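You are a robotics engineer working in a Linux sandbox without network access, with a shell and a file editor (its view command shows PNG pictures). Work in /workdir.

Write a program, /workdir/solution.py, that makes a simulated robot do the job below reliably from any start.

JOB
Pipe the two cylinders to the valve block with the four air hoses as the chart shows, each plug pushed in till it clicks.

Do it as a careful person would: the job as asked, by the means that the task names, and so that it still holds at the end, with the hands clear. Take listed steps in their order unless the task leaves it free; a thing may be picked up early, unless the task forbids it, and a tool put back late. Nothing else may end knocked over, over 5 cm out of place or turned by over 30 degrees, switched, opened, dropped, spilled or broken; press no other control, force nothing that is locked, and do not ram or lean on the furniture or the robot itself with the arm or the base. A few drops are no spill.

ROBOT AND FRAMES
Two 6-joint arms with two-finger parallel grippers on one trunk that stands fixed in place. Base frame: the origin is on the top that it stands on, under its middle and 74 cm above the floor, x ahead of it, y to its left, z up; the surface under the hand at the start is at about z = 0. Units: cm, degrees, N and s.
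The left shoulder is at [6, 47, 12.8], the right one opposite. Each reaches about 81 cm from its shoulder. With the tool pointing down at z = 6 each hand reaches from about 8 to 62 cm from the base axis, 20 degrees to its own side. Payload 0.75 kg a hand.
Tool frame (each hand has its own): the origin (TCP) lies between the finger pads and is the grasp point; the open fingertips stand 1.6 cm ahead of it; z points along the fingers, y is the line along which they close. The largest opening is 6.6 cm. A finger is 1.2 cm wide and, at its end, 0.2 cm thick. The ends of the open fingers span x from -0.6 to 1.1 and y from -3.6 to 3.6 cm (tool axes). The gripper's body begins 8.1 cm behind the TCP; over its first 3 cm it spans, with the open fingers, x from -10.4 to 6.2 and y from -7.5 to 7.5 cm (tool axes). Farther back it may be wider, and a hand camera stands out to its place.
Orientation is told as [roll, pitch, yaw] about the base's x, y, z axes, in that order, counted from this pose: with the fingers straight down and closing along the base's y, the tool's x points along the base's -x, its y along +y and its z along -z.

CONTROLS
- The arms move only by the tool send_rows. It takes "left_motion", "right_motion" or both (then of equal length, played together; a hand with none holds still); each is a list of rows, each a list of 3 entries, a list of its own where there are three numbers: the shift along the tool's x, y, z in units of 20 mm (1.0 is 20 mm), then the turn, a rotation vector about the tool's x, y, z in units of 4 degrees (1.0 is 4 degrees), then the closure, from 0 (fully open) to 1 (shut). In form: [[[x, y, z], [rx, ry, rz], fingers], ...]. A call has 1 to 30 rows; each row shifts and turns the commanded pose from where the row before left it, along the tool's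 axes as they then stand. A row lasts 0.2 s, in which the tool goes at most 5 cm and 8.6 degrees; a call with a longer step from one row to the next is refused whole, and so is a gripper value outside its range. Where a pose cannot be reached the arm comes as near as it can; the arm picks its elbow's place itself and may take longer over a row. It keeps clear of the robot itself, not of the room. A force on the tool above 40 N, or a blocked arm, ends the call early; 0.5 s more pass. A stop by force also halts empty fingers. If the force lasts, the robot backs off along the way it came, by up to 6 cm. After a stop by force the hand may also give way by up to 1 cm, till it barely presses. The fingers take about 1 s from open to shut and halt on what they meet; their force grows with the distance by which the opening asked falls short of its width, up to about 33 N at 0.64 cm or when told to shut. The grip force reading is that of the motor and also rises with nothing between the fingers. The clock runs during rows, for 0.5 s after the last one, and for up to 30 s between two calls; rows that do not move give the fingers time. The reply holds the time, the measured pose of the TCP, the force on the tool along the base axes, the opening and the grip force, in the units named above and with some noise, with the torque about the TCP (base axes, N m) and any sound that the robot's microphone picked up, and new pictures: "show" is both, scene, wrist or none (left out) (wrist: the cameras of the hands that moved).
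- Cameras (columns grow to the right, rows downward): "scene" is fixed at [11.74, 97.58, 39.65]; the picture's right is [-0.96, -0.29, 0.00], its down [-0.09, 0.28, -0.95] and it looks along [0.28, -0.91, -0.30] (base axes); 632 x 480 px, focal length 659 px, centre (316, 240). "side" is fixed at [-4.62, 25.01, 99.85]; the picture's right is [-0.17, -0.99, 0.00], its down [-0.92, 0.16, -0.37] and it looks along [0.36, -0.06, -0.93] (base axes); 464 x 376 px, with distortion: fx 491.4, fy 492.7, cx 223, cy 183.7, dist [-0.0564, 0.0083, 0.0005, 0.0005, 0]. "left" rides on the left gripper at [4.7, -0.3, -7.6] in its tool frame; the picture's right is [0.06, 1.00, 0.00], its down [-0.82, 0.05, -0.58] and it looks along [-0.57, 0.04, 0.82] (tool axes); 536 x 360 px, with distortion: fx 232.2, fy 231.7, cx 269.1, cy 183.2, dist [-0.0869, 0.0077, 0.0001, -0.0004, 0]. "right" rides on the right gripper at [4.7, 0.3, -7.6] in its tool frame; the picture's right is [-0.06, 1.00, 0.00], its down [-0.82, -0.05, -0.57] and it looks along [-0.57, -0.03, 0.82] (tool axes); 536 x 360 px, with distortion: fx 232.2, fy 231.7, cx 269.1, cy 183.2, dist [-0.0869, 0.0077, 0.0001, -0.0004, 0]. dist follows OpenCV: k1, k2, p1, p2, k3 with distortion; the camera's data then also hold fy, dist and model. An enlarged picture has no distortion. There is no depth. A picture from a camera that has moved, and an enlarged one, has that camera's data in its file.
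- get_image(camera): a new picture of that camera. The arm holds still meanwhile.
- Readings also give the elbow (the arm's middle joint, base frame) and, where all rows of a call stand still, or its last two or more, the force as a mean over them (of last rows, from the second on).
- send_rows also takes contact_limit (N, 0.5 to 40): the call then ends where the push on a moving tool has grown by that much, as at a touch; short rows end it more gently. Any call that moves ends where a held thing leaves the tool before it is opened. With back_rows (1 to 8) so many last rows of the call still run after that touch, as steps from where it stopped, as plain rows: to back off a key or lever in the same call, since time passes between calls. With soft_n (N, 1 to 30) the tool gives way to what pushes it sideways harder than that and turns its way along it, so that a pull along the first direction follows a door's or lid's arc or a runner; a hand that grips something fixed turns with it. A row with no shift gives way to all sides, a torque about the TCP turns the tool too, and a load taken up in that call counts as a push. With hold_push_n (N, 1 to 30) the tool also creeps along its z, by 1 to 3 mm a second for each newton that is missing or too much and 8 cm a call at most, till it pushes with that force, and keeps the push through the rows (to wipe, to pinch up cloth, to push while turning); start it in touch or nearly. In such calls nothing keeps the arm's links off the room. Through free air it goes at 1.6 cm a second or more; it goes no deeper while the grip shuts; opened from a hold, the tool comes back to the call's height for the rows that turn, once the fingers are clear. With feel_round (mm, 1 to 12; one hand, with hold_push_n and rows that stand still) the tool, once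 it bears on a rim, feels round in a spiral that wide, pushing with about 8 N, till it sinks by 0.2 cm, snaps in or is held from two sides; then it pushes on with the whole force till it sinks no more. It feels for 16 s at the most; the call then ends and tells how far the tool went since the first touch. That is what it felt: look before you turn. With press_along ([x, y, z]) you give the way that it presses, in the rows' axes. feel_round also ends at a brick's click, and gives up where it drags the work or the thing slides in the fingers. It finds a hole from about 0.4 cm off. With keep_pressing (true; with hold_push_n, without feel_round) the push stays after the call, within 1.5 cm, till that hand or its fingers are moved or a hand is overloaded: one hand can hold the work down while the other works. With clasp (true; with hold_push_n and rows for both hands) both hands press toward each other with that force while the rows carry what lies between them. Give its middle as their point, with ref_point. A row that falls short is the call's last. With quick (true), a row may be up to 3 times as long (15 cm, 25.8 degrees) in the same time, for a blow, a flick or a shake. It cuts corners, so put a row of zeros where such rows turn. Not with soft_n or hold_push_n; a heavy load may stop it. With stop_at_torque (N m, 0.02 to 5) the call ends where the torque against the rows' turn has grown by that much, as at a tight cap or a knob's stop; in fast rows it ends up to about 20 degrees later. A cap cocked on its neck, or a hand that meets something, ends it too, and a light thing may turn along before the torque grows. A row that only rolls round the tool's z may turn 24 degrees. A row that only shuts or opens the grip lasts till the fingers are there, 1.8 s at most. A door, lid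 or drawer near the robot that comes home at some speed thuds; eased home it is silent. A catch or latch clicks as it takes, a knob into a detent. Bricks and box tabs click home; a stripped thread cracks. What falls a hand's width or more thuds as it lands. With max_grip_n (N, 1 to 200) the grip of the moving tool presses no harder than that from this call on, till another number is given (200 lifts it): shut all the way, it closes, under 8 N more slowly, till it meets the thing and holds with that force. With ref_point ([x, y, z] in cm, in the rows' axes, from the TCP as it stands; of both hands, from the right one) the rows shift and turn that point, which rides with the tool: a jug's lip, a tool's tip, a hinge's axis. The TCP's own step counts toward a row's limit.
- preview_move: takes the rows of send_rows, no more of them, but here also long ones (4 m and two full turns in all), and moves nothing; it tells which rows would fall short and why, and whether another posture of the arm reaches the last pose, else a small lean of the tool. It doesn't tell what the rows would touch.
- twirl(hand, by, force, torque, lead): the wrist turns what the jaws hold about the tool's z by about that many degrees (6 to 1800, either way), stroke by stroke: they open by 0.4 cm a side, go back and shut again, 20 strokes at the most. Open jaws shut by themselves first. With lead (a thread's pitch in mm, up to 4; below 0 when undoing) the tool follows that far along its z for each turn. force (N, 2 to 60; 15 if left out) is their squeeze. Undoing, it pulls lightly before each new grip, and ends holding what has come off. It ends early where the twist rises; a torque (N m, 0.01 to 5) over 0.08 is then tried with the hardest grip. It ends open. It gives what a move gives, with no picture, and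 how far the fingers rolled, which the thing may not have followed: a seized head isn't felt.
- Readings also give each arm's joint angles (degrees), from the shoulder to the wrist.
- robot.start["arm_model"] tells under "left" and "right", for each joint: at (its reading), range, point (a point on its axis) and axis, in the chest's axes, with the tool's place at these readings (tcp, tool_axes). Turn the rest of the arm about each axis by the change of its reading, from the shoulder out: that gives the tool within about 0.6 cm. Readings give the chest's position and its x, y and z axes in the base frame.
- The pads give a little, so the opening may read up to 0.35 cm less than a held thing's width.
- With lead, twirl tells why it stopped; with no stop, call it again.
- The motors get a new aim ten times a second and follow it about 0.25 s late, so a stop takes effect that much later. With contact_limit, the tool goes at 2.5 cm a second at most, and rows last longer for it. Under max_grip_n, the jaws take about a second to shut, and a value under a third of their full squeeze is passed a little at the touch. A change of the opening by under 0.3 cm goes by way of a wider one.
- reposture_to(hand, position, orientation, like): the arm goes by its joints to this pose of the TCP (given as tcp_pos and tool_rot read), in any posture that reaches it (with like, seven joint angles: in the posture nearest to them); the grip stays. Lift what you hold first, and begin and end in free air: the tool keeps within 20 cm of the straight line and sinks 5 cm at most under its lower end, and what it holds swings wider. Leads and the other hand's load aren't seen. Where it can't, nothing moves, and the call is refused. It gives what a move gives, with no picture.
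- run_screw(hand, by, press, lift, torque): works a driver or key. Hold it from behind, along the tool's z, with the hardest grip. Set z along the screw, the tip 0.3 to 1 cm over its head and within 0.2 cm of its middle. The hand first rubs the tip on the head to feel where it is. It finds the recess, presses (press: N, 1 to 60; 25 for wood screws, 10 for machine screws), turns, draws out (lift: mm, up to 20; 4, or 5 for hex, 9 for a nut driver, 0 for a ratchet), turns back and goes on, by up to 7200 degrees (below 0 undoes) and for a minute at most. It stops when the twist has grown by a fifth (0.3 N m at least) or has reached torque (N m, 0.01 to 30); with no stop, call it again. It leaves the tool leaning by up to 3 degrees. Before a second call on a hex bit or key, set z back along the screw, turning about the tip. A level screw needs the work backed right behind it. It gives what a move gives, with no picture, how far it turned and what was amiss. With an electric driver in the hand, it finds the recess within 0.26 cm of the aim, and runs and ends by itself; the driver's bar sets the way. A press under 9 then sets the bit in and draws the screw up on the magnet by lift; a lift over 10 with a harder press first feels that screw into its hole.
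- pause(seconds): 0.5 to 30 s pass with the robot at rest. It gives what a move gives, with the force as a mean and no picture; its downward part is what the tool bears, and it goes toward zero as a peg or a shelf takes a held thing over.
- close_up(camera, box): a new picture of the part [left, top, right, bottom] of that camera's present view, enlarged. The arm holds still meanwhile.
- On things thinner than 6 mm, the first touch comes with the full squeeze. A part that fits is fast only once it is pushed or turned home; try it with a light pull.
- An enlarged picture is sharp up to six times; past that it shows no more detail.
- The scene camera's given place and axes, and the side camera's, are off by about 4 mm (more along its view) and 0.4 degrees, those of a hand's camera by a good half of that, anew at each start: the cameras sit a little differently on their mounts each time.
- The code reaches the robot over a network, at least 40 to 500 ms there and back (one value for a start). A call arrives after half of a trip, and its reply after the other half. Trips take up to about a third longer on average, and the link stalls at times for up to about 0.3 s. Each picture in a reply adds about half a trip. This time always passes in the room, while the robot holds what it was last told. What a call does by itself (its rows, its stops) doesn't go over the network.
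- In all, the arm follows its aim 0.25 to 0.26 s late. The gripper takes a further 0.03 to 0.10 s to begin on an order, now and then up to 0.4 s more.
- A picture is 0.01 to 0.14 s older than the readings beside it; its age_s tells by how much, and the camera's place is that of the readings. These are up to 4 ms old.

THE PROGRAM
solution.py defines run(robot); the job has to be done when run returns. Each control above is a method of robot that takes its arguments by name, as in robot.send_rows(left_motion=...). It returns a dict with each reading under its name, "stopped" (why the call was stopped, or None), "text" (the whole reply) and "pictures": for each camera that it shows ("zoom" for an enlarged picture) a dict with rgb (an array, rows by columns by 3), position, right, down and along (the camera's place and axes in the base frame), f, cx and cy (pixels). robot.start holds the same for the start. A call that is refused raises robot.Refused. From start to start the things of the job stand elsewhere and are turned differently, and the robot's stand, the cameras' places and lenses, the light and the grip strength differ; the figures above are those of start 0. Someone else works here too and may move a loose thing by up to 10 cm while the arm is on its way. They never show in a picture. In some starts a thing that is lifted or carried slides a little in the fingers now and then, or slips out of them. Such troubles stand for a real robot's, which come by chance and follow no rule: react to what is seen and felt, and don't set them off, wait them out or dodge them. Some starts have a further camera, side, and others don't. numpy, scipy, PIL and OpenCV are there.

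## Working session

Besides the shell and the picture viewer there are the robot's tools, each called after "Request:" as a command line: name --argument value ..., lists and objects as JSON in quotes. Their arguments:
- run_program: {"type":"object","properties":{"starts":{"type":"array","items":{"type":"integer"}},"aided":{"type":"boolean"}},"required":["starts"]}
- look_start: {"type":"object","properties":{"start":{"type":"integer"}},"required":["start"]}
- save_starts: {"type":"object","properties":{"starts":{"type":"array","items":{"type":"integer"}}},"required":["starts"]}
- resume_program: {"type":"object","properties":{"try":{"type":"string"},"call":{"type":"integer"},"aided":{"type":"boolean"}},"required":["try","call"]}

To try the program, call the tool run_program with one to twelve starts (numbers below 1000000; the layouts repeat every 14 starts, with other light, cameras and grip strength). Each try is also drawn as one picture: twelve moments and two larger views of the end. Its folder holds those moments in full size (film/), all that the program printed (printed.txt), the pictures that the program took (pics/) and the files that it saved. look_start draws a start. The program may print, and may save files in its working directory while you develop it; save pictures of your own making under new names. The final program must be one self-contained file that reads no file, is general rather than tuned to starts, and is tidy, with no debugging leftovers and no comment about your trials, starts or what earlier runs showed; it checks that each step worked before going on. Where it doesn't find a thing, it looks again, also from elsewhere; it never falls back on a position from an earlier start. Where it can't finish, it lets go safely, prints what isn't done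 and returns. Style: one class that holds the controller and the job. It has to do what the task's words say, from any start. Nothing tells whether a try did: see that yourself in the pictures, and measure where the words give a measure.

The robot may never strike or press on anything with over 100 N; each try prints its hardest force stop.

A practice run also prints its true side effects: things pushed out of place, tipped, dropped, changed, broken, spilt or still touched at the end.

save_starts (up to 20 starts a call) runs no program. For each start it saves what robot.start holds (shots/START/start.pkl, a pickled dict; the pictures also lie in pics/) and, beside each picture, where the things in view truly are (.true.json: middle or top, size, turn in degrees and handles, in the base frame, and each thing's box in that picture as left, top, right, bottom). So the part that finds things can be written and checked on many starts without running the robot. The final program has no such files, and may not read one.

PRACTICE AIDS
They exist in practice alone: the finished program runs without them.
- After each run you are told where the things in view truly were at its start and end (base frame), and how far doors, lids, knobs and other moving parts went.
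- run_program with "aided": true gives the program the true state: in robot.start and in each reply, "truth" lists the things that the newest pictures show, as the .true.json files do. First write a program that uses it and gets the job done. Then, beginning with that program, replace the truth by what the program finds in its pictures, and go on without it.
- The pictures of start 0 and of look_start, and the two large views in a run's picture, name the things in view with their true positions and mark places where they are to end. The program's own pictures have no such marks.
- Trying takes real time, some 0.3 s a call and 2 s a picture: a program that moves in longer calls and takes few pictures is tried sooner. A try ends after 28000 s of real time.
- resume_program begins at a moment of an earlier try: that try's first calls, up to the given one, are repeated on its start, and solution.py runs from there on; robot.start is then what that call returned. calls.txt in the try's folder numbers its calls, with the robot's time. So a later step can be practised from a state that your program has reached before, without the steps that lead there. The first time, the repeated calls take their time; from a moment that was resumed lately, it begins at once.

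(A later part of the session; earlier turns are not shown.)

View /workdir/v/a.png

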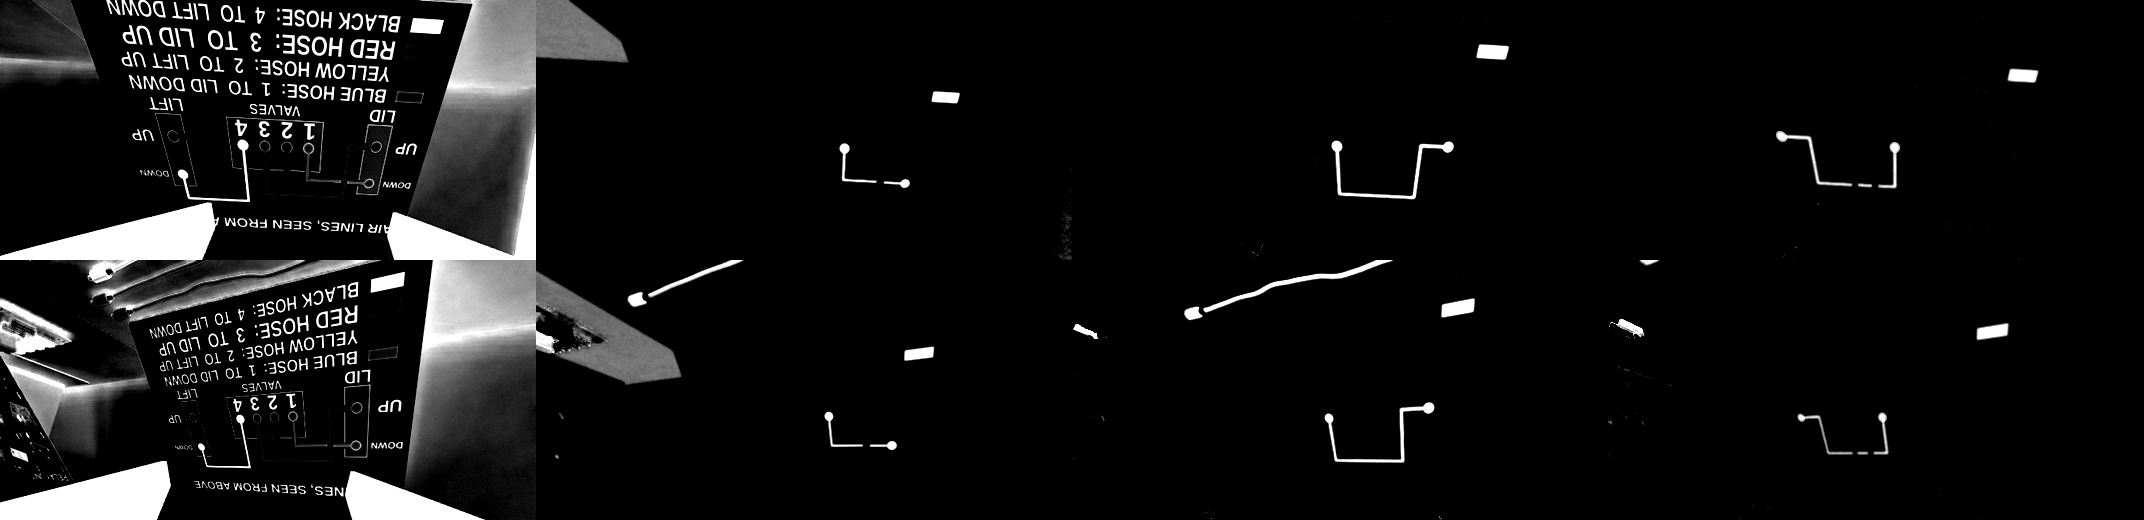

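```bash
cd /workdir/dev; wc -l *.py; cat p1_geo.py
```

```text
     8 a.py
   111 aid2.py
    66 aided.py
   295 arm.py
    40 ba0.py
    20 ba1.py
    11 ba2.py
    30 calrun.py
    94 ctl.py
    43 design.py
    34 devlog.py
    33 fake.py
     7 fits.py
    35 fric.py
    15 lay.py
    45 lib.py
     9 mont.py
    22 off.py
    12 off2.py
   177 p1_geo.py
   307 p2_see.py
   270 p3_arm.py
   305 p4_job.py
    79 plan.py
    62 ring0.py
    22 servo0.py
    23 servo1.py
    11 show.py
    14 t_chart.py
    18 t_find.py
    17 t_find2.py
    13 t_held.py
     7 t_tip.py
    17 tag.py
    16 vw.py
  2288 total
from types import SimpleNamespace

import cv2
import numpy as np
from scipy import ndimage
from scipy.optimize import least_squares, linear_sum_assignment
from scipy.spatial.transform import Rotation

UP = np.array([0.0, 0.0, 1.0])
COLOURS = ('black', 'blue', 'red', 'yellow')

# The plate, in its own frame: the origin lies on the table under the middle of the valve row.
PORTS = {'1': (0, 5.4), '2': (0, 1.8), '3': (0, -1.8), '4': (0, -5.4),
         'LID DOWN': (5.6, 16.5), 'LID UP': (-0.8, 16.5),
         'LIFT DOWN': (5.6, -16.5), 'LIFT UP': (-0.8, -16.5)}
PORT_TOP = 4.6
# From right to left, so that the hand, which comes from the left, keeps out of the finished loops.
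ORDER = ('LIFT DOWN', 'LIFT UP', '4', '1', '3', '2', 'LID UP', 'LID DOWN')
FITTINGS = np.array(
    [[-5.3, 9.7, -23, 23, 0, 0.8], [-2.8, 6.3, -7.6, 7.6, 0, 3.8], [3, 6.2, -6.6, 6.6, 0, 5],
     [2.4, 3.6, -9.8, 9.8, 1.6, 2.8]]
    + [box for y in (-16.5, 16.5) for box in ([-4, 7.6, y - 1.6, y + 1.6, 0, 3.9],
                                              [7.6, 10.2, y - 0.6, y + 0.6, 1.6, 2.8])]
    + [[x - 0.9, x + 0.9, y - 0.9, y + 0.9, 0, PORT_TOP] for x, y in PORTS.values()])

# Turned parts as (place along the axis, radius). A plug's axis runs from its middle to its pin.
BARREL = ((1.2, 0.55), (1.1, 0.645), (-1.2, 0.645), (-1.4, 0.5))
PIN = ((2.2, 0.17), (2.0, 0.285), (1.2, 0.285))
FERRULE = ((-1.4, 0.4), (-2.2, 0.3))
COLLAR = ((0, 0.8), (-0.08, 0.88), (-0.35, 0.88))
MOUTH = ((0, 0.38),)
PLUG_RADIUS, PLUG_HALF, PIN_LENGTH = 0.65, 2.2, 1.0

# The chart: its lower edge ahead of the valve row, its size, and each port's dot as (to the left, up the board).
CHART_EDGE, CHART_HALF_WIDTH, CHART_LENGTH, CHART_LEAN = 25.2, 21.0, 29.7, 27
CHART_DOTS = {'1': (4.5, 16.2), '2': (1.5, 16.2), '3': (-1.5, 16.2), '4': (-4.5, 16.2),
              'LID DOWN': (13.7, 20.9), 'LID UP': (13.7, 15.6), 'LIFT DOWN': (-13.7, 20.9), 'LIFT UP': (-13.7, 15.6)}

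# The left arm.
SHOULDER = np.array([6.0, 47.0, 12.8])
UPPER_ARM, FOREARM, HAND, ELBOW_OFFSET = 30.585, 30.0, 19.97, 11.227
JOINT_LOW = np.array([-175, -104, 2, -175, -105, -175.0])
JOINT_HIGH = np.array([175, 70, 178, 175, 126, 175.0])
JOINT_PLAY = np.array([0.1, 0.5, 0.27, 0, 0, 0])
FLANGE = np.array([[0, 0, 1.0], [0, 1, 0], [-1, 0, 0]])
FINGERS_DOWN = np.diag([-1.0, 1.0, -1.0])
FULL_OPENING = 6.6
GRIP_ANGLE = 60
GRIP_AHEAD = 1.2
FINGERTIPS = np.array([[0.88, -3.3, 1.6], [0.88, 3.3, 1.6]])
FINGER_SECTIONS = ((1.6, -0.6, 0.9, 0, 0.2), (0.4, -0.8, 1.2, 0, 0.8), (-1, -1.1, 1.5, 0.1, 1.4),
                   (-2.5, -1.4, 1.9, 0.3, 2), (-4, -1.8, 2.3, 0.5, 2.4), (-5.5, -2, 2.6, 0.7, 2.6),
                   (-7, -1.5, 1.5, 0.8, 2.6))
HAND_BOXES = (((-2.2, 2.4), (-7.5, 7.5), (-10.8, -8.1), (3, 9, 2)), ((4, 6.2), (-1.2, 1.2), (-9.6, -7.5), (2, 2, 2)),
              ((-10.4, -4), (-2.3, 2.3), (-12.5, -8.6), (4, 3, 2)), ((-2.7, 2.7), (-3, 3), (-21, -13), (2, 2, 3)))

HELD_ALONG = np.array([np.sin(np.radians(GRIP_ANGLE)), 0, np.cos(np.radians(GRIP_ANGLE))])
HELD_CENTRE = UP * GRIP_AHEAD + HELD_ALONG * 0.15
TRAVEL_HEIGHT = 17

# Poses to look from: the tool's place on the plate, with its yaw, tilt and roll.
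CALIBRATION_POSES = ((3, 9, 20, 10, -10, 30), (3, -6, 20, 0, 0, 20), (3, 1, 20, 5, -5, -25),
                     (5, 4, 22, -45, -10, -25), (-5, 9, 23, -30, 30, 20), (-12, 10, 29, -40, 30, 25))
CHART_POSES = ((2, 3, 24, 0, 65), (4, 8, 22, -12, 62), (6, 0, 26, 0, 55), (0, 14, 26, -25, 60))
SURVEY_POSES = ((13, 19, 29, 0, 0), (14, 31, 27, 0, 0), (14, 4, 27, 0, 0), (2, 16, 30, 0, -5), (4, -4, 28, 0, -5),
                (20, 28, 26, 20, 10), (-6, 4, 30, 0, -10), (12, -12, 25, -20, 5))


# Geometry

def unit(v):
    return np.asarray(v, float) / np.linalg.norm(v)


def turn(axis, degrees=1.0):
    return Rotation.from_rotvec(np.asarray(axis, float) * np.radians(degrees)).as_matrix()


def spin(axis, degrees):
    """Rotation about base axis 0, 1 or 2."""
    c, s = np.cos(np.radians(degrees)), np.sin(np.radians(degrees))
    i, j = (axis + 1) % 3, (axis + 2) % 3
    m = np.eye(3)
    m[i, i], m[i, j], m[j, i], m[j, j] = c, -s, s, c
    return m


def turn_between(a, b):
    """Rotation vector in degrees, about the axes of a, that turns a into b."""
    return Rotation.from_matrix(a.T @ b).as_rotvec(degrees=True)


def angle_between(a, b):
    return np.degrees(np.arccos(np.clip(unit(a) @ unit(b), -1, 1)))


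def level(degrees):
    return spin(2, degrees)[:, 0]


def heading_of(v):
    return np.degrees(np.arctan2(v[1], v[0]))


def frame_of(along, across):
    across = unit(across - along * (across @ along))
    return np.array([along, across, np.cross(along, across)]).T


def grip_axes(along, across, angle=GRIP_ANGLE):
    """Tool axes that hold a plug pointing along, with the jaws closing across it."""
    return frame_of(along, across) @ spin(1, 90 - angle)


def tool_axes(yaw, tilt, roll=0):
    """Fingers that lean by tilt from straight down toward the heading yaw."""
    return spin(2, yaw) @ spin(1, -tilt) @ spin(0, roll) @ FINGERS_DOWN


def box_corners(box):
    return lattice(box[0:2], box[2:4], box[4:6], (2, 2, 2))


def poses_between(start, end, step):
    twist = turn_between(start[1], end[1])
    count = int(np.ceil(max(1, np.linalg.norm(end[0] - start[0]) / step, np.linalg.norm(twist) / 6)))
    return [(start[0] + (end[0] - start[0]) * t, start[1] @ turn(twist, t)) for t in np.arange(1, count + 1) / count]


def lattice(x, y, z, counts):
    spans = [np.linspace(*span, n) for span, n in zip((x, y, z), counts)]
    return np.array(np.meshgrid(*spans)).reshape(3, -1).T


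def finger_points(opening):
    """The corners of the two fingers, in the tool's frame."""
    return np.array([[[x, side * (opening / 2 + y), z] for z, x0, x1, y0, y1 in FINGER_SECTIONS
                      for x in (x0, x1) for y in (y0, y1)] for side in (-1, 1)])


def forward(q):
    base = spin(2, -q[0])
    elbow = SHOULDER + (base @ spin(1, q[1] + ELBOW_OFFSET))[:, 2] * UPPER_ARM
    fore = base @ spin(1, q[1] + q[2] - 90)
    axes = fore @ spin(0, -q[3]) @ spin(1, q[4]) @ spin(0, -q[5]) @ FLANGE
    return elbow + fore[:, 0] * FOREARM + axes[:, 2] * HAND, axes


def inverse(place, axes):
    """Joint angles for a pose, with the wrist bent forward."""
    wrist = place - axes[:, 2] * HAND - SHOULDER
    far = np.clip(np.linalg.norm(wrist), 1, UPPER_ARM + FOREARM - 1e-3)
    swing = heading_of(wrist)
    rise = 90 - angle_between(wrist, UP)
    upper = np.degrees(np.arccos((UPPER_ARM ** 2 + far ** 2 - FOREARM ** 2) / (2 * UPPER_ARM * far)))
    lower = np.degrees(np.arccos((FOREARM ** 2 + far ** 2 - UPPER_ARM ** 2) / (2 * FOREARM * far)))
    lift = 90 - rise - upper - ELBOW_OFFSET
    m = (spin(2, swing) @ spin(1, lower - rise)).T @ axes @ FLANGE.T
    return np.array([-swing, lift, lower - rise + 90 - lift, -np.degrees(np.arctan2(m[1, 0], -m[2, 0])),
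                     np.degrees(np.arccos(np.clip(m[0, 0], -1, 1))), -np.degrees(np.arctan2(m[0, 1], m[0, 2]))])


def carry_wrist(q, place, point=np.zeros(3)):
    """The first three joints that bring a point of the tool to place while the wrist's joints stay as in q."""
    def where(angles):
        tcp, axes = forward(angles)
        return tcp + axes @ point

    q = q.copy()
    for _ in range(12):
        here = where(q)
        miss = place - here
        if miss @ miss < 1e-5:
            break
        slope = np.array([(where(q + d) - here) * 10 for d in np.eye(6)[:3] / 10]).T
        q[:3] += np.clip(np.linalg.solve(slope.T @ slope + 1e-4 * np.eye(3), slope.T @ miss), -10, 10)
    return q
```

```bash
cd /workdir/dev; cat p2_see.py
```

```text
from p1_geo import *


# Pictures. A view holds a white-balanced picture, its lens, and the camera's place and axes.

def camera_pose(picture):
    u, _, v = np.linalg.svd(np.array([picture['right'], picture['down'], picture['along']]).T)
    return np.array(picture['position'], float), u @ v


def bent(view, flat):
    k1, k2 = view.bend[:2]
    square = np.minimum((flat ** 2).sum(-1, keepdims=True), 4)
    return flat * (1 + square * (k1 + square * k2))


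def project(view, points):
    local = (points - view.place) @ view.axes
    return bent(view, local[..., :2] / np.maximum(local[..., 2:], 0.1)) * view.focal + view.middle


def sight(view, pixels):
    """Directions in which the pixels look."""
    flat = seen = (pixels - view.middle) / view.focal
    for _ in range(12):
        flat = flat + seen - bent(view, flat)
    rays = np.concatenate([flat, np.ones_like(flat[..., :1])], -1) @ view.axes.T
    return rays / np.linalg.norm(rays, axis=-1, keepdims=True)


def on_plane(view, pixels, point, normal=UP):
    rays = sight(view, pixels)
    return view.place + rays * ((point - view.place) @ normal / (rays @ normal))[..., None]


def sample(image, pixels):
    """The image's values at a two-dimensional array of pixels."""
    return cv2.remap(image, pixels.astype(np.float32), None, cv2.INTER_LINEAR, borderMode=cv2.BORDER_REPLICATE)


def in_picture(view, pixels, margin=0):
    return ((pixels >= margin) & (pixels <= np.array(view.rgb.shape[1::-1]) - 1 - margin)).all(-1)


def grey_gains(rgb):
    """The factors that take the colour cast out of a picture of mostly grey things."""
    logs = np.log(rgb[::2, ::2].reshape(-1, 3) + 2.0)
    logs = logs[(logs.mean(1) > np.log(55)) & (logs.max(1) < np.log(250))]
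    casts = logs - logs.mean(1, keepdims=True)
    cast = np.median(casts, 0)
    for _ in range(3):
        off = np.linalg.norm(casts - cast, axis=1)
        cast = casts[off <= np.percentile(off, 60)].mean(0)
    return np.exp(-cast).astype(np.float32)


def tint(rgb, colour):
    """How much each pixel has of a colour: as a level that mixes linearly, and as a likeness from 0 to 1."""
    r, g, b = np.moveaxis(rgb, -1, 0)
    if colour == 'black':
        bright = rgb.max(-1)
        grey = np.clip(2 - (bright - rgb.min(-1)) / (0.25 * bright + 8), 0, 1)
        return -bright, np.clip(1.9 - bright / (0.42 * np.percentile(bright, 75) + 5), 0, 1) * grey
    amount, purity, full = {'red': (r - (g + b) / 2, r - np.maximum(g, b) - abs(g - b), 0.3),
                            'yellow': ((r + g) / 2 - b, np.minimum(r, g) - b - abs(r - g) / 2, 0.35),
                            'blue': (b - r, np.minimum(b - r, 2 * (g - r)), 0.4)}[colour]
    return amount, np.clip(purity / (rgb.max(-1) + 8) / full * 1.3 - 0.3, 0, 1)


def outline(view, place_points, part, spacing=3.0):
    """Points on the silhouette of a turned part, in its own frame, with their outward normals in the picture."""
    angles = np.linspace(0, 2 * np.pi, 48, endpoint=False)
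    points = np.vstack([np.c_[np.full(48, s), r * np.cos(angles), r * np.sin(angles)] for s, r in part])
    pixels = project(view, place_points(points))
    hull = cv2.convexHull(pixels.astype(np.float32), returnPoints=False).ravel()
    hull = np.r_[hull, hull[0]]
    sides = np.diff(pixels[hull], axis=0)
    lengths = np.linalg.norm(sides, axis=1) + 1e-9
    ends = np.r_[0, np.cumsum(lengths)]
    stops = np.linspace(0, ends[-1], int(np.clip(ends[-1] / spacing, 12, 300)), endpoint=False)
    side = np.searchsorted(ends, stops, 'right') - 1
    share = ((stops - ends[side]) / lengths[side])[:, None]
    normals = sides[side, ::-1] * [1, -1] / lengths[side, None]
    return points[hull[side]] * (1 - share) + points[hull[side + 1]] * share, normals, pixels[hull]


def outside(pixels, hulls, margin=2.0):
    return np.array([all(cv2.pointPolygonTest(hull.astype(np.float32), tuple(map(float, pixel)), True) < -margin
                         for hull in hulls) for pixel in pixels], bool)


def find_edges(amount, likeness, pixels, normals, reach, sign):
    """How far along each normal the best edge lies, and its strength. The tinted side is inside for sign 1,
    outside for sign -1; for sign 0 any edge counts."""
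    steps = np.arange(-reach - 3, reach + 3.1, 0.5)
    across = pixels[:, None] + normals[:, None] * steps[:, None]
    aside = normals[:, None, ::-1] * [1, -1]
    levels, likes = (sum(sample(image, across + aside * k) for k in (-1, 0, 1)) / 3 for image in (amount, likeness))
    fall = levels[:, 3:-7] - levels[:, 7:-3]
    change = np.clip((likes[:, :-10] - likes[:, 10:]) * sign, 0, 1) if sign else np.ones_like(fall)
    fall = np.maximum(fall * sign, 0) if sign else abs(fall)
    rows = np.arange(len(pixels))
    peaks = (fall[:, 1:-1] >= fall[:, :-2]) & (fall[:, 1:-1] >= fall[:, 2:])
    best = 1 + (peaks * (np.sqrt(fall) * change)[:, 1:-1] / (1 + (steps[6:-6] / reach) ** 2)).argmax(1)
    before, at, after = (fall[rows, best + k] for k in (-1, 0, 1))
    fine = np.clip((after - before) / (2 * np.maximum(2 * at - before - after, 1e-3)), -1, 1)
    strength = np.minimum(at / 12, 1) * np.minimum(change[rows, best] * 2, 1) * peaks[rows, best - 1]
    return steps[5 + best] + fine / 2, strength


def fit_parts(view, colour, parts, centre, frame, spread, start=np.zeros(5), reaches=(8, 5, 3, 2), hidden=()):
    """Fits turned parts, given as (profile, sign of the edge, weight), to the picture's edges. The five
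    unknowns are shifts along the frame's axes and tilts about its last two; spread is how far each may be off."""
    amount, likeness = tint(view.rgb, colour)
    grey = view.rgb.mean(-1)

    def placed(x, points):
        return centre + (x[:3] + points @ turn([0, x[3], x[4]]).T) @ frame.T

    x = np.array(start, float)
    for reach in reaches:
        found, covers = [], list(hidden)
        for profile, sign, weight in parts:
            points, normals, hull = outline(view, lambda p: placed(x, p), profile)
            pixels = project(view, placed(x, points))
            offsets, strength = find_edges(amount if sign else grey, likeness, pixels, normals, reach, sign)
            shown = in_picture(view, pixels, 4) & outside(pixels, hidden if sign else covers)
            found.append((points, normals, pixels + normals * offsets[:, None], strength * shown * weight))
            covers.append(hull)
        points, normals, edges, weights = (np.concatenate(column) for column in zip(*found))

        def misses(x):
            return ((project(view, placed(x, points)) - edges) * normals).sum(1)

        for _ in range(4):
            miss = misses(x)
            trust = np.sqrt(weights / (1 + (miss / (0.25 * reach)) ** 2)) / 0.9
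            pull = 1 / spread / np.sqrt(1 + (x / spread / 2) ** 2)
            slopes = np.array([(misses(x + d) - miss) * 1e3 for d in np.eye(5) / 1e3]).T
            x = x - np.linalg.lstsq(np.vstack([slopes * trust[:, None], np.diag(pull)]),
                                    np.r_[miss * trust, x * pull], rcond=None)[0]
    agree = (weights * (abs(misses(x)) < 1.2))[:len(found[0][0])]
    return SimpleNamespace(centre=placed(x, np.zeros(3)), along=frame @ turn([0, x[3], x[4]])[:, 0],
                           support=agree.mean(), hulls=covers[len(hidden):], dbg=(edges, weights, misses(x)))


def best_start(view, colour, profile, centre, frame, trials, margin=3.0):
    """Of the trial poses, given as for fit_parts, the one whose silhouette best encloses the colour."""
    likeness = cv2.GaussianBlur(tint(view.rgb, colour)[1], (0, 0), margin / 2)
    points, normals, _ = outline(view, lambda p: centre + p @ frame.T, profile, 2 * margin)
    turns = Rotation.from_rotvec(trials[:, 2:] * [0, 1, 1], degrees=True).as_matrix()
    pixels = project(view, centre + (trials[:, None, :3] + points @ turns.transpose(0, 2, 1)) @ frame.T)
    scores = (sample(likeness, pixels - normals * margin) - sample(likeness, pixels + normals * margin)).mean(1)
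    return trials[scores.argmax()]


def trial_poses(*spans):
    return np.array(np.meshgrid(*spans)).reshape(5, -1).T.astype(float)


def fit_held_plug(view, colour, centre, along):
    """The plug between the fingers. The view, the expected pose and the result are in the tool's frame."""
    frame = frame_of(along, np.eye(3)[1])
    trials = trial_poses(np.arange(-1.6, 1.61, 0.08), np.arange(-0.2, 0.21, 0.1), np.arange(-0.9, 0.91, 0.3), (-20, 0, 20), 0)
    start = best_start(view, colour, BARREL, centre, frame, trials)
    return fit_parts(view, colour, ((BARREL, 1, 1), (FERRULE, 0, 0.5), (PIN, 0, 0.5)), centre, frame,
                     np.array([1, 0.1, 0.5, 5, 2]), start * [1, 1, 1, 0.5, 1])


def fit_port(view, top, doubt, hidden=()):
    """The middle of the port that is expected at top."""
    frame = frame_of(UP, np.cross(UP, top - view.place))
    span = np.linspace(-doubt, doubt, int(doubt * 20) + 1)
    start = best_start(view, 'blue', COLLAR, top, frame, trial_poses(span, span, 0, 0, 0))
    return fit_parts(view, 'blue', ((COLLAR, 1, 1), (MOUTH, -1, 1)), top, frame,
                     np.array([0.3, 0.5, 0.5, 0.3, 0.3]), start, hidden=hidden)


def fit_lying_plug(view, colour, centre, along, doubt, hidden=()):
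    """The loose plug that is expected at centre, seen from above."""
    frame = frame_of(along, np.cross(UP, along))
    span = np.linspace(-doubt, doubt, 13)
    start = best_start(view, colour, BARREL, centre, frame, trial_poses(span, span, 0, 0, np.arange(-18, 19, 6)))
    return fit_parts(view, colour, ((BARREL, 1, 1), (FERRULE, 0, 0.5), (PIN, 0, 0.3)), centre, frame,
                     np.array([1, 1, 0.4, 2, 10]), start, hidden=hidden)


def covered(view, solids, grow=0):
    """A picture that is 1 where one of the convex solids shows."""
    mask = np.zeros(view.rgb.shape[:2], np.uint8)
    for points in solids:
        ahead = points[(points - view.place) @ view.axes[:, 2] > 0.8]
        if len(ahead) > 2:
            pixels = np.clip(project(view, ahead), -5000, 5000).astype(np.int32)
            cv2.fillConvexPoly(mask, cv2.convexHull(pixels), 1)
    return cv2.dilate(mask, np.ones((2 * grow + 1,) * 2, np.uint8)).astype(np.float32)


def find_lying_plugs(view, colour, hidden, doubtful, cell=0.16):
    """Plugs of a colour on the table as (score, centre, along): a barrel with a hose at one end only.
    The picture is masked where hidden, and counts less where doubtful."""
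    corner = np.r_[view.place[:2] - 36, PLUG_RADIUS]
    steps = np.arange(0, 72, cell)
    table = corner + np.stack([*np.meshgrid(steps, steps), np.zeros((len(steps),) * 2)], -1)
    pixels = project(view, table)
    slant = (table - view.place) @ view.axes
    shown = in_picture(view, pixels) & (slant[..., 2] > 0.55 * np.linalg.norm(slant, axis=-1))
    shown &= sample(hidden, pixels) < 0.5
    if not shown.any():
        return []
    flat = sample(view.rgb, pixels)
    amount, likeness = tint(flat, colour)
    if colour == 'black':
        filled = np.where(shown, -amount, np.median(-amount[shown])).clip(0, 255).astype(np.uint8)
        amount, least, cut = 1 + amount / (cv2.medianBlur(filled, 45) + 1.0), 0.55, 0.6
        amount = ndimage.grey_closing(amount, 3)
        likeness = 1 - np.max([tint(flat, other)[1] for other in COLOURS[1:]], 0)
    else:
        likeness, least, cut = ndimage.maximum_filter(likeness, 3), 15, 0.45
    strongest = ndimage.maximum_filter(cv2.GaussianBlur(amount * likeness * shown, (0, 0), 1.5), 13)
    likeness = (np.clip((amount / np.maximum(strongest, least) - cut) / 0.25, 0, 1) * likeness * shown).astype(np.float32)
    global DBG; DBG = flat, likeness, corner
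    blobs = cv2.GaussianBlur(likeness, (0, 0), 0.45 / cell)
    peaks = np.argwhere((blobs == ndimage.maximum_filter(blobs, 9)) & (blobs > 0.45))[:, ::-1]
    peaks = peaks[np.argsort(-blobs[peaks[:, 1], peaks[:, 0]])[:60]]
    shifts = (np.arange(-4, 5) + 1j * np.arange(-4, 5)[:, None]).ravel()
    headings = np.exp(1j * np.radians(np.arange(0, 360, 8)))
    found = []
    for peak in peaks:
        middles, ways = (a.reshape(-1, 1) for a in np.meshgrid(peak[0] + 1j * peak[1] + shifts, headings))

        def seen(along, across):
            spots = middles + ways * (np.array(along)[:, None] + 1j * np.array(across)).ravel() / cell
            return sample(likeness, np.stack([spots.real, spots.imag], -1)).reshape(-1, len(along), len(across))

        def line(sign):
            return seen(sign * np.array([2.5, 3.0, 3.5, 4.0]), np.arange(-0.6, 0.61, 0.2)).max(2).mean(1)

        body = seen((-1.1, -0.7, -0.3, 0.2, 0.6, 1), (-0.42, 0, 0.42))
        barrel = np.min([part.mean((1, 2)) for part in (body[:, :3], body[:, 3:], body[..., ::2])], 0)
        beside = seen((-0.9, -0.3, 0.3, 0.9), (-1, 1)).mean((1, 2)) + seen((-1.8, 1.65), (-0.55, 0.55)).mean((1, 2))
        scores = barrel - 0.6 * beside + 0.25 * (line(-1) - line(1)) - 0.2 * seen((-1.8, -1.6), (-0.15, 0, 0.15)).min((1, 2))
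        best = scores.argmax()
        middle, way = middles[best, 0] * cell, ways[best, 0]
        centre = corner + [middle.real, middle.imag, 0]
        score = scores[best] - 0.25 * sample(doubtful, project(view, centre[None, None]))[0, 0]
        found.append((score, centre, np.array([way.real, way.imag, 0])))
    found.sort(key=lambda plug: -plug[0])
    return [plug for k, plug in enumerate(found)
            if plug[0] > 0.5 and all(np.linalg.norm(plug[1] - better[1]) > 1.2 for better in found[:k])]


def find_fingertips(brightest, expected):
    """The outer corners of the two open fingers, in a picture that holds each pixel's brightest value."""
    corners = []
    for (u, v), inward in zip(expected, (1, -1)):
        offsets = np.stack(np.meshgrid(np.arange(-22, 22, 0.25), np.arange(-22, 22, 0.25)), -1)
        patch = sample(brightest, offsets + [u, v])
        dark = patch < (np.percentile(patch, 8) + np.percentile(patch, 60)) / 2
        labels = ndimage.label(ndimage.binary_opening(dark, iterations=2))[0]
        finger = offsets[labels == np.bincount(labels[labels > 0]).argmax()]
        corners.append(finger[(finger @ [0.54 * inward, -0.84]).argmax()] + [u, v])
    return np.array(corners)


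def find_rings(view):
    """Pixels of the holes in all blue rings."""
    r, b = view.rgb[..., 0], view.rgb[..., 2]
    blue = cv2.GaussianBlur((b - r) / (b + r + 30), (0, 0), 0.6)
    holes = []
    for threshold in (0.2, 0.27, 0.14):
        labels = ndimage.label(blue > threshold)[0]
        for number, box in enumerate(ndimage.find_objects(labels), 1):
            ring = labels[box] == number
            disc = ndimage.binary_fill_holes(ring)
            if not 35 < disc.sum() < 3000 or not 0 < (disc & ~ring).sum() < 0.35 * disc.sum():
                continue
            pixels = np.argwhere(disc)
            short, long = 2 * np.sqrt(np.linalg.eigvalsh(np.cov(pixels.T)))
            depth = np.maximum(0.9 * np.median(blue[box][ring]) - blue[box], 1e-6)
            hole = np.array(ndimage.center_of_mass(depth * (ndimage.binary_dilation(disc & ~ring) & disc)))
            round_enough = short > 0.4 * long and disc.sum() > 0.9 * np.pi * short * long
            centred = np.linalg.norm(hole - pixels.mean(0)) < 0.45 * long
            hole = hole[::-1] + [box[1].start, box[0].start]
            if round_enough and centred and all(np.linalg.norm(hole - other) > 3 for other in holes):
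                holes.append(hole)
    return np.array(holes).reshape(-1, 2)


def match_pattern(seen, model, most_turn, most_shift, tolerance):
    """Pairs (model index, seen index) for the similarity that lays most model points on seen ones."""
    seen, model = seen[:, 0] + 1j * seen[:, 1], model[:, 0] + 1j * model[:, 1]
    best, pairs = 0, []
    for a, b in zip(*np.triu_indices(len(model), 1)):
        for i, j in zip(*np.nonzero(~np.eye(len(seen), dtype=bool))):
            scale = (seen[j] - seen[i]) / (model[b] - model[a])
            shift = abs(seen[i] - model[a])
            if abs(np.log(abs(scale) + 1e-9)) > 0.25 or abs(np.angle(scale, deg=True)) > most_turn or shift > most_shift:
                continue
            gaps = abs((seen[i] + (model - model[a]) * scale)[:, None] - seen)
            allowed = tolerance + 0.08 * np.minimum(abs(model - model[a]), abs(model - model[b]))
            score = np.maximum(1 - (gaps.min(1) / allowed) ** 2, 0).sum() - 0.3 * shift / most_shift
            if score > best:
                best = score
                pairs = [(k, n) for k, n in enumerate(gaps.argmin(1))
                         if gaps[k, n] < allowed[k] and gaps[:, n].argmin() == k]
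    return pairs
```

```bash
cd /workdir/dev; cat p3_arm.py
```

```text
from p2_see import *


class Arm:
    """Drives the left arm and does the job. Poses are true ones: the readings corrected by the calibration."""

    def __init__(self, robot):
        self.robot = robot
        self.now = robot.start
        self.closure = 0.0
        self.play = np.zeros(6)
        self.body = np.vstack([lattice(*box) for box in HAND_BOXES])
        picture = robot.start['pictures']['left']
        self.gains = grey_gains(picture['rgb'])
        place, axes = self.reading('left')
        camera_place, camera_axes = camera_pose(picture)
        self.told_mount = axes.T @ (camera_place - place), axes.T @ camera_axes
        self.sightings = []
        self.fingertips = None
        self.adopt(np.r_[np.zeros(11), 23, 15, 0])
        self.chart_place, self.chart_axes = self.on_plate(CHART_EDGE, 0), self.plate_axes
        self.wanted, self.seated = {}, {}
        self.held = None
        self.clicks = self.pops = 0

    def note(self, *words):
        pass

    # Moving

    def call(self, name, **arguments):
        reply = getattr(self.robot, name)(**arguments)
        if 'left_tcp_pos' in reply:
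            self.now = reply
        for line in reply['text'].splitlines():
            if line.startswith('heard'):
                self.clicks += 'snap' in line
                self.pops += 'pop' in line
        return reply

    def reading(self, hand):
        axes = Rotation.from_euler('xyz', self.now[hand + '_tool_rot'], degrees=True).as_matrix()
        return np.array(self.now[hand + '_tcp_pos']), axes @ FINGERS_DOWN

    def joints(self):
        return inverse(*self.reading('left')) + self.offsets

    def pose(self):
        return forward(self.joints())

    def force(self):
        return np.array(self.now['left_ft_force'])

    def posture(self, place, axes):
        """The joint angles for a pose, or None where it is not within easy reach."""
        q = inverse(place, axes)
        read = q - self.offsets
        wrist = place - axes[:, 2] * HAND - SHOULDER
        easy = ((read > JOINT_LOW + 4).all() and (read < JOINT_HIGH - 3).all() and read[2] > 24 and read[4] > 18
                and np.hypot(*wrist[:2]) > 12)
        return q if easy else None

    def send(self, hand, poses, closure, **options):
        place, axes = self.reading(hand)
        rows = []
        for next_place, next_axes in poses:
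            rows.append([(axes.T @ (next_place - place) / 2).tolist(),
                         (turn_between(axes, next_axes) / 4).tolist(), closure])
            place, axes = next_place, next_axes
        for first in range(0, len(rows), 30):
            reply = self.call('send_rows', **{hand + '_motion': rows[first:first + 30]}, **options)
            if reply['stopped']:
                self.play[:] = 0
                raise RuntimeError(reply['stopped'])
        return reply

    def follow(self, postures, **options):
        """Runs through postures. A joint that turns back is first led across the play of its friction."""
        start = last = self.joints()
        play_before, aims = self.play, []
        for q in postures:
            self.play = np.where(abs(q - last) > 0.03, np.sign(q - last) * JOINT_PLAY, self.play)
            aims.append(forward(q - self.offsets + self.play - play_before))
            last = q
        reply = self.send('left', aims, self.closure, **options)
        if len(aims) == 1:
            self.play = np.clip(self.play + last - self.joints(), -JOINT_PLAY, JOINT_PLAY)
        return reply

    def line(self, place, axes=None, step=3.0, **options):
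        start = self.pose()
        poses = poses_between(start, (place, start[1] if axes is None else axes), step)
        return self.follow([inverse(*pose) for pose in poses], **options)

    def shift(self, by, **options):
        return self.line(self.pose()[0] + by, **options)

    def grip(self, opening):
        self.closure = 1 - opening / FULL_OPENING
        return self.follow([self.joints()])

    def where(self, point):
        place, axes = self.pose()
        return place + axes @ point

    def nudge(self, point, by):
        """A small move of a point of the tool. The wrist, whose joints stick and slip, is left as it is."""
        return self.follow([carry_wrist(self.joints(), self.where(point) + by, point)])

    def creep(self, point, place, within=0.06, tries=6):
        for _ in range(tries):
            miss = place - self.where(point)
            if np.hypot(*miss[:2]) < within and abs(miss[2]) < 2 * within:
                break
            self.nudge(point, miss * min(1, 1.5 / np.linalg.norm(miss)))

    def leg(self, start, end, arches):
        """Postures between two others: the wrist's joints turn evenly, the TCP runs straight or in an arch."""
        first, last = forward(start)[0], forward(end)[0]
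        best = None
        for arch in arches:
            postures = [carry_wrist(start + (end - start) * t,
                                    first + (last - first) * t + UP * arch * min(1, 4 * t, 4 - 4 * t))
                        for t in np.linspace(0, 1, 21)[1:]]
            free = min(min(self.room(*forward(q), 3)) for q in postures[1:-2])
            if not ((postures - self.offsets > JOINT_LOW) & (postures - self.offsets < JOINT_HIGH)).all():
                free -= 10
            if best is None or free > best[0] + 0.3:
                best = free, postures
            if free > 2:
                break
        if best[0] < 2: self.note('leg', round(best[0], 1), end.round())
        return best[1]

    def travel(self, *goals, arches=(0, 4, 8, 14), step=3.0):
        path = [self.joints()]
        for goal in goals:
            end = self.posture(*goal)
            if end is None:
                raise RuntimeError('a pose on the way is out of reach')
            path += self.leg(path[-1], end, arches)
        postures, last = [], forward(path[0])
        for a, b in zip(path, path[1:]):
            for t in np.arange(1, 13) / 12:
                q = a + (b - a) * t
                pose = forward(q)
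                if np.linalg.norm(pose[0] - last[0]) > step or np.linalg.norm(turn_between(last[1], pose[1])) > 6:
                    postures.append(q)
                    last = pose
        return self.follow(postures + [path[-1]])

    # Room to move

    def on_plate(self, x, y, z=0.0):
        return self.origin + self.plate_axes @ [x, y, z]

    def over_plate(self, x, y, z, yaw, tilt, roll=0):
        return self.on_plate(x, y, z), self.plate_axes @ tool_axes(yaw, tilt, roll)

    def port(self, name):
        return self.on_plate(*PORTS[name], PORT_TOP)

    def clearance(self, points):
        """Distance of each point from the fittings, the chart and the robot's own post and base."""
        local = (points - self.origin) @ self.plate_axes
        boxes = np.vstack([FITTINGS] + [[x - 0.7, x + 0.7, y - 0.7, y + 0.7, PORT_TOP, 9]
                                        for x, y in (PORTS[name] for name in self.seated)])
        out = np.maximum(boxes[:, 0::2] - local[:, None], local[:, None] - boxes[:, 1::2])
        fittings = (np.linalg.norm(np.maximum(out, 0), axis=2) + np.minimum(out.max(2), 0)).min(1)
        board = (points - self.chart_place) @ self.chart_axes @ spin(1, CHART_LEAN)
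        chart = np.maximum.reduce([-board[:, 0], abs(board[:, 1]) - CHART_HALF_WIDTH, board[:, 2] - CHART_LENGTH])
        post = np.hypot(points[:, 0], points[:, 1]) - 6
        base = np.hypot(*(points - SHOULDER)[:, :2].T) - np.where(points[:, 2] < 10, 11, 7)
        return np.minimum.reduce([fittings, chart, post, base])

    def room(self, place, axes, opening):
        body = place + self.body @ axes.T
        fingers = place + finger_points(opening).reshape(-1, 3) @ axes.T
        return min(self.clearance(body).min(), body[:, 2].min()), self.clearance(fingers).min()

    # Looking and calibrating

    def look(self, at=None, times=1.0):
        """A view of the hand's camera, enlarged round a place where one is given."""
        if at is None:
            picture = self.call('get_image', camera='left')['pictures']['left']
        else:
            whole = self.placed(self.view_of(self.robot.start['pictures']['left']), self.joints() - self.offsets)
            size = np.array(whole.rgb.shape[1::-1])
            half = size / times / 2
            middle = np.clip(project(whole, at), half, size - half)
            box = [int(edge) for edge in (*(middle - half), *(middle + half))]
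            picture = self.call('close_up', camera='left', box=box)['pictures']['zoom']
        return self.view_of(picture)

    def view_of(self, picture):
        place, axes = camera_pose(picture)
        axes = axes @ self.told_mount[1].T
        view = SimpleNamespace(rgb=picture['rgb'] * self.gains, bend=picture.get('dist', (0, 0)),
                               focal=np.array([picture['f'], picture.get('fy', picture['f'])]),
                               middle=np.array([picture['cx'], picture['cy']]))
        return self.placed(view, inverse(place - axes @ self.told_mount[0], axes))

    def placed(self, view, read):
        place, axes = forward(read + self.offsets)
        return SimpleNamespace(**{**vars(view), 'read': read, 'tool': (place, axes),
                                  'place': place + axes @ self.mount[0], 'axes': axes @ self.mount[1]})

    def in_hand(self, view):
        return SimpleNamespace(**{**vars(view), 'place': self.mount[0], 'axes': self.mount[1]})

    def adopt(self, x):
        """Takes a calibration: five joint offsets, the camera's shift and turn, the plate's place and yaw."""
        self.calibration = x
        self.offsets = np.r_[0, x[:5]]
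        self.mount = self.told_mount[0] + x[5:8], turn(x[8:11]) @ self.told_mount[1]
        self.origin, self.plate_axes = np.r_[x[11:13], 0], spin(2, x[13])

    def calibrate(self):
        """Fits the calibration to all sightings and returns their typical miss in pixels."""
        spread = np.r_[0.7, 0.7, 4, 4, 4, [0.25] * 3, [0.3] * 3, 1e3, 1e3, 1e3]

        def misses(x):
            self.adopt(x)
            parts = [project(self.placed(view, view.read), np.array([self.port(name) for name in names])) - pixels
                     for view, names, pixels in self.sightings]
            if self.fingertips is not None:
                parts.append((project(self.in_hand(self.sightings[0][0]), FINGERTIPS) - self.fingertips) / 2)
            return np.concatenate(parts).ravel()

        fit = least_squares(lambda x: np.r_[misses(x) / 0.4, x / spread], self.calibration, loss='soft_l1', f_scale=2)
        return np.percentile(abs(misses(fit.x)), 75)

    def sight_ports(self, view):
        """Names the rings in a view and calibrates with them."""
        first = not self.sightings
        pixels = find_rings(view)
        seen = on_plane(view, pixels, UP * PORT_TOP)
        pairs = match_pattern(seen, np.array([self.port(name) for name in PORTS]), *((60, 30) if first else (15, 6)), 0.5)
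        if len(pairs) < (6 if first else 5):
            return False
        self.sightings.append((view, [list(PORTS)[k] for k, _ in pairs], pixels[[n for _, n in pairs]]))
        miss = self.calibrate()
        self.note('ports', len(pairs), round(miss, 2), self.calibration)
        return True

    def find_plate(self):
        self.closure = 0.0
        for x, y in ((22, 17), (28, 17), (17, 20), (24, 27), (26, 7), (34, 17)):
            self.travel((np.array([x, y, 30.0]), FINGERS_DOWN))
            view = self.look()
            gains = grey_gains(view.rgb)
            self.gains, view.rgb = self.gains * gains, view.rgb * gains
            if self.sight_ports(view):
                break
        else:
            raise RuntimeError('the plate was not found')
        self.chart_place, self.chart_axes = self.on_plate(CHART_EDGE, 0), self.plate_axes
        brightest = view.rgb.max(-1)
        for spot in CALIBRATION_POSES:
            if self.posture(*self.over_plate(*spot)) is not None:
                self.travel(self.over_plate(*spot), step=3.5)
                view = self.look()
                self.sight_ports(view)
                brightest = np.maximum(brightest, view.rgb.max(-1))
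        self.fingertips = find_fingertips(brightest, project(self.in_hand(view), FINGERTIPS))
        miss = self.calibrate()
        self.note('calibrated', len(self.sightings), round(miss, 2), self.calibration)
        if len(self.sightings) < 4 or miss > 1.5:
            raise RuntimeError('the arm could not be calibrated on the ports')
```

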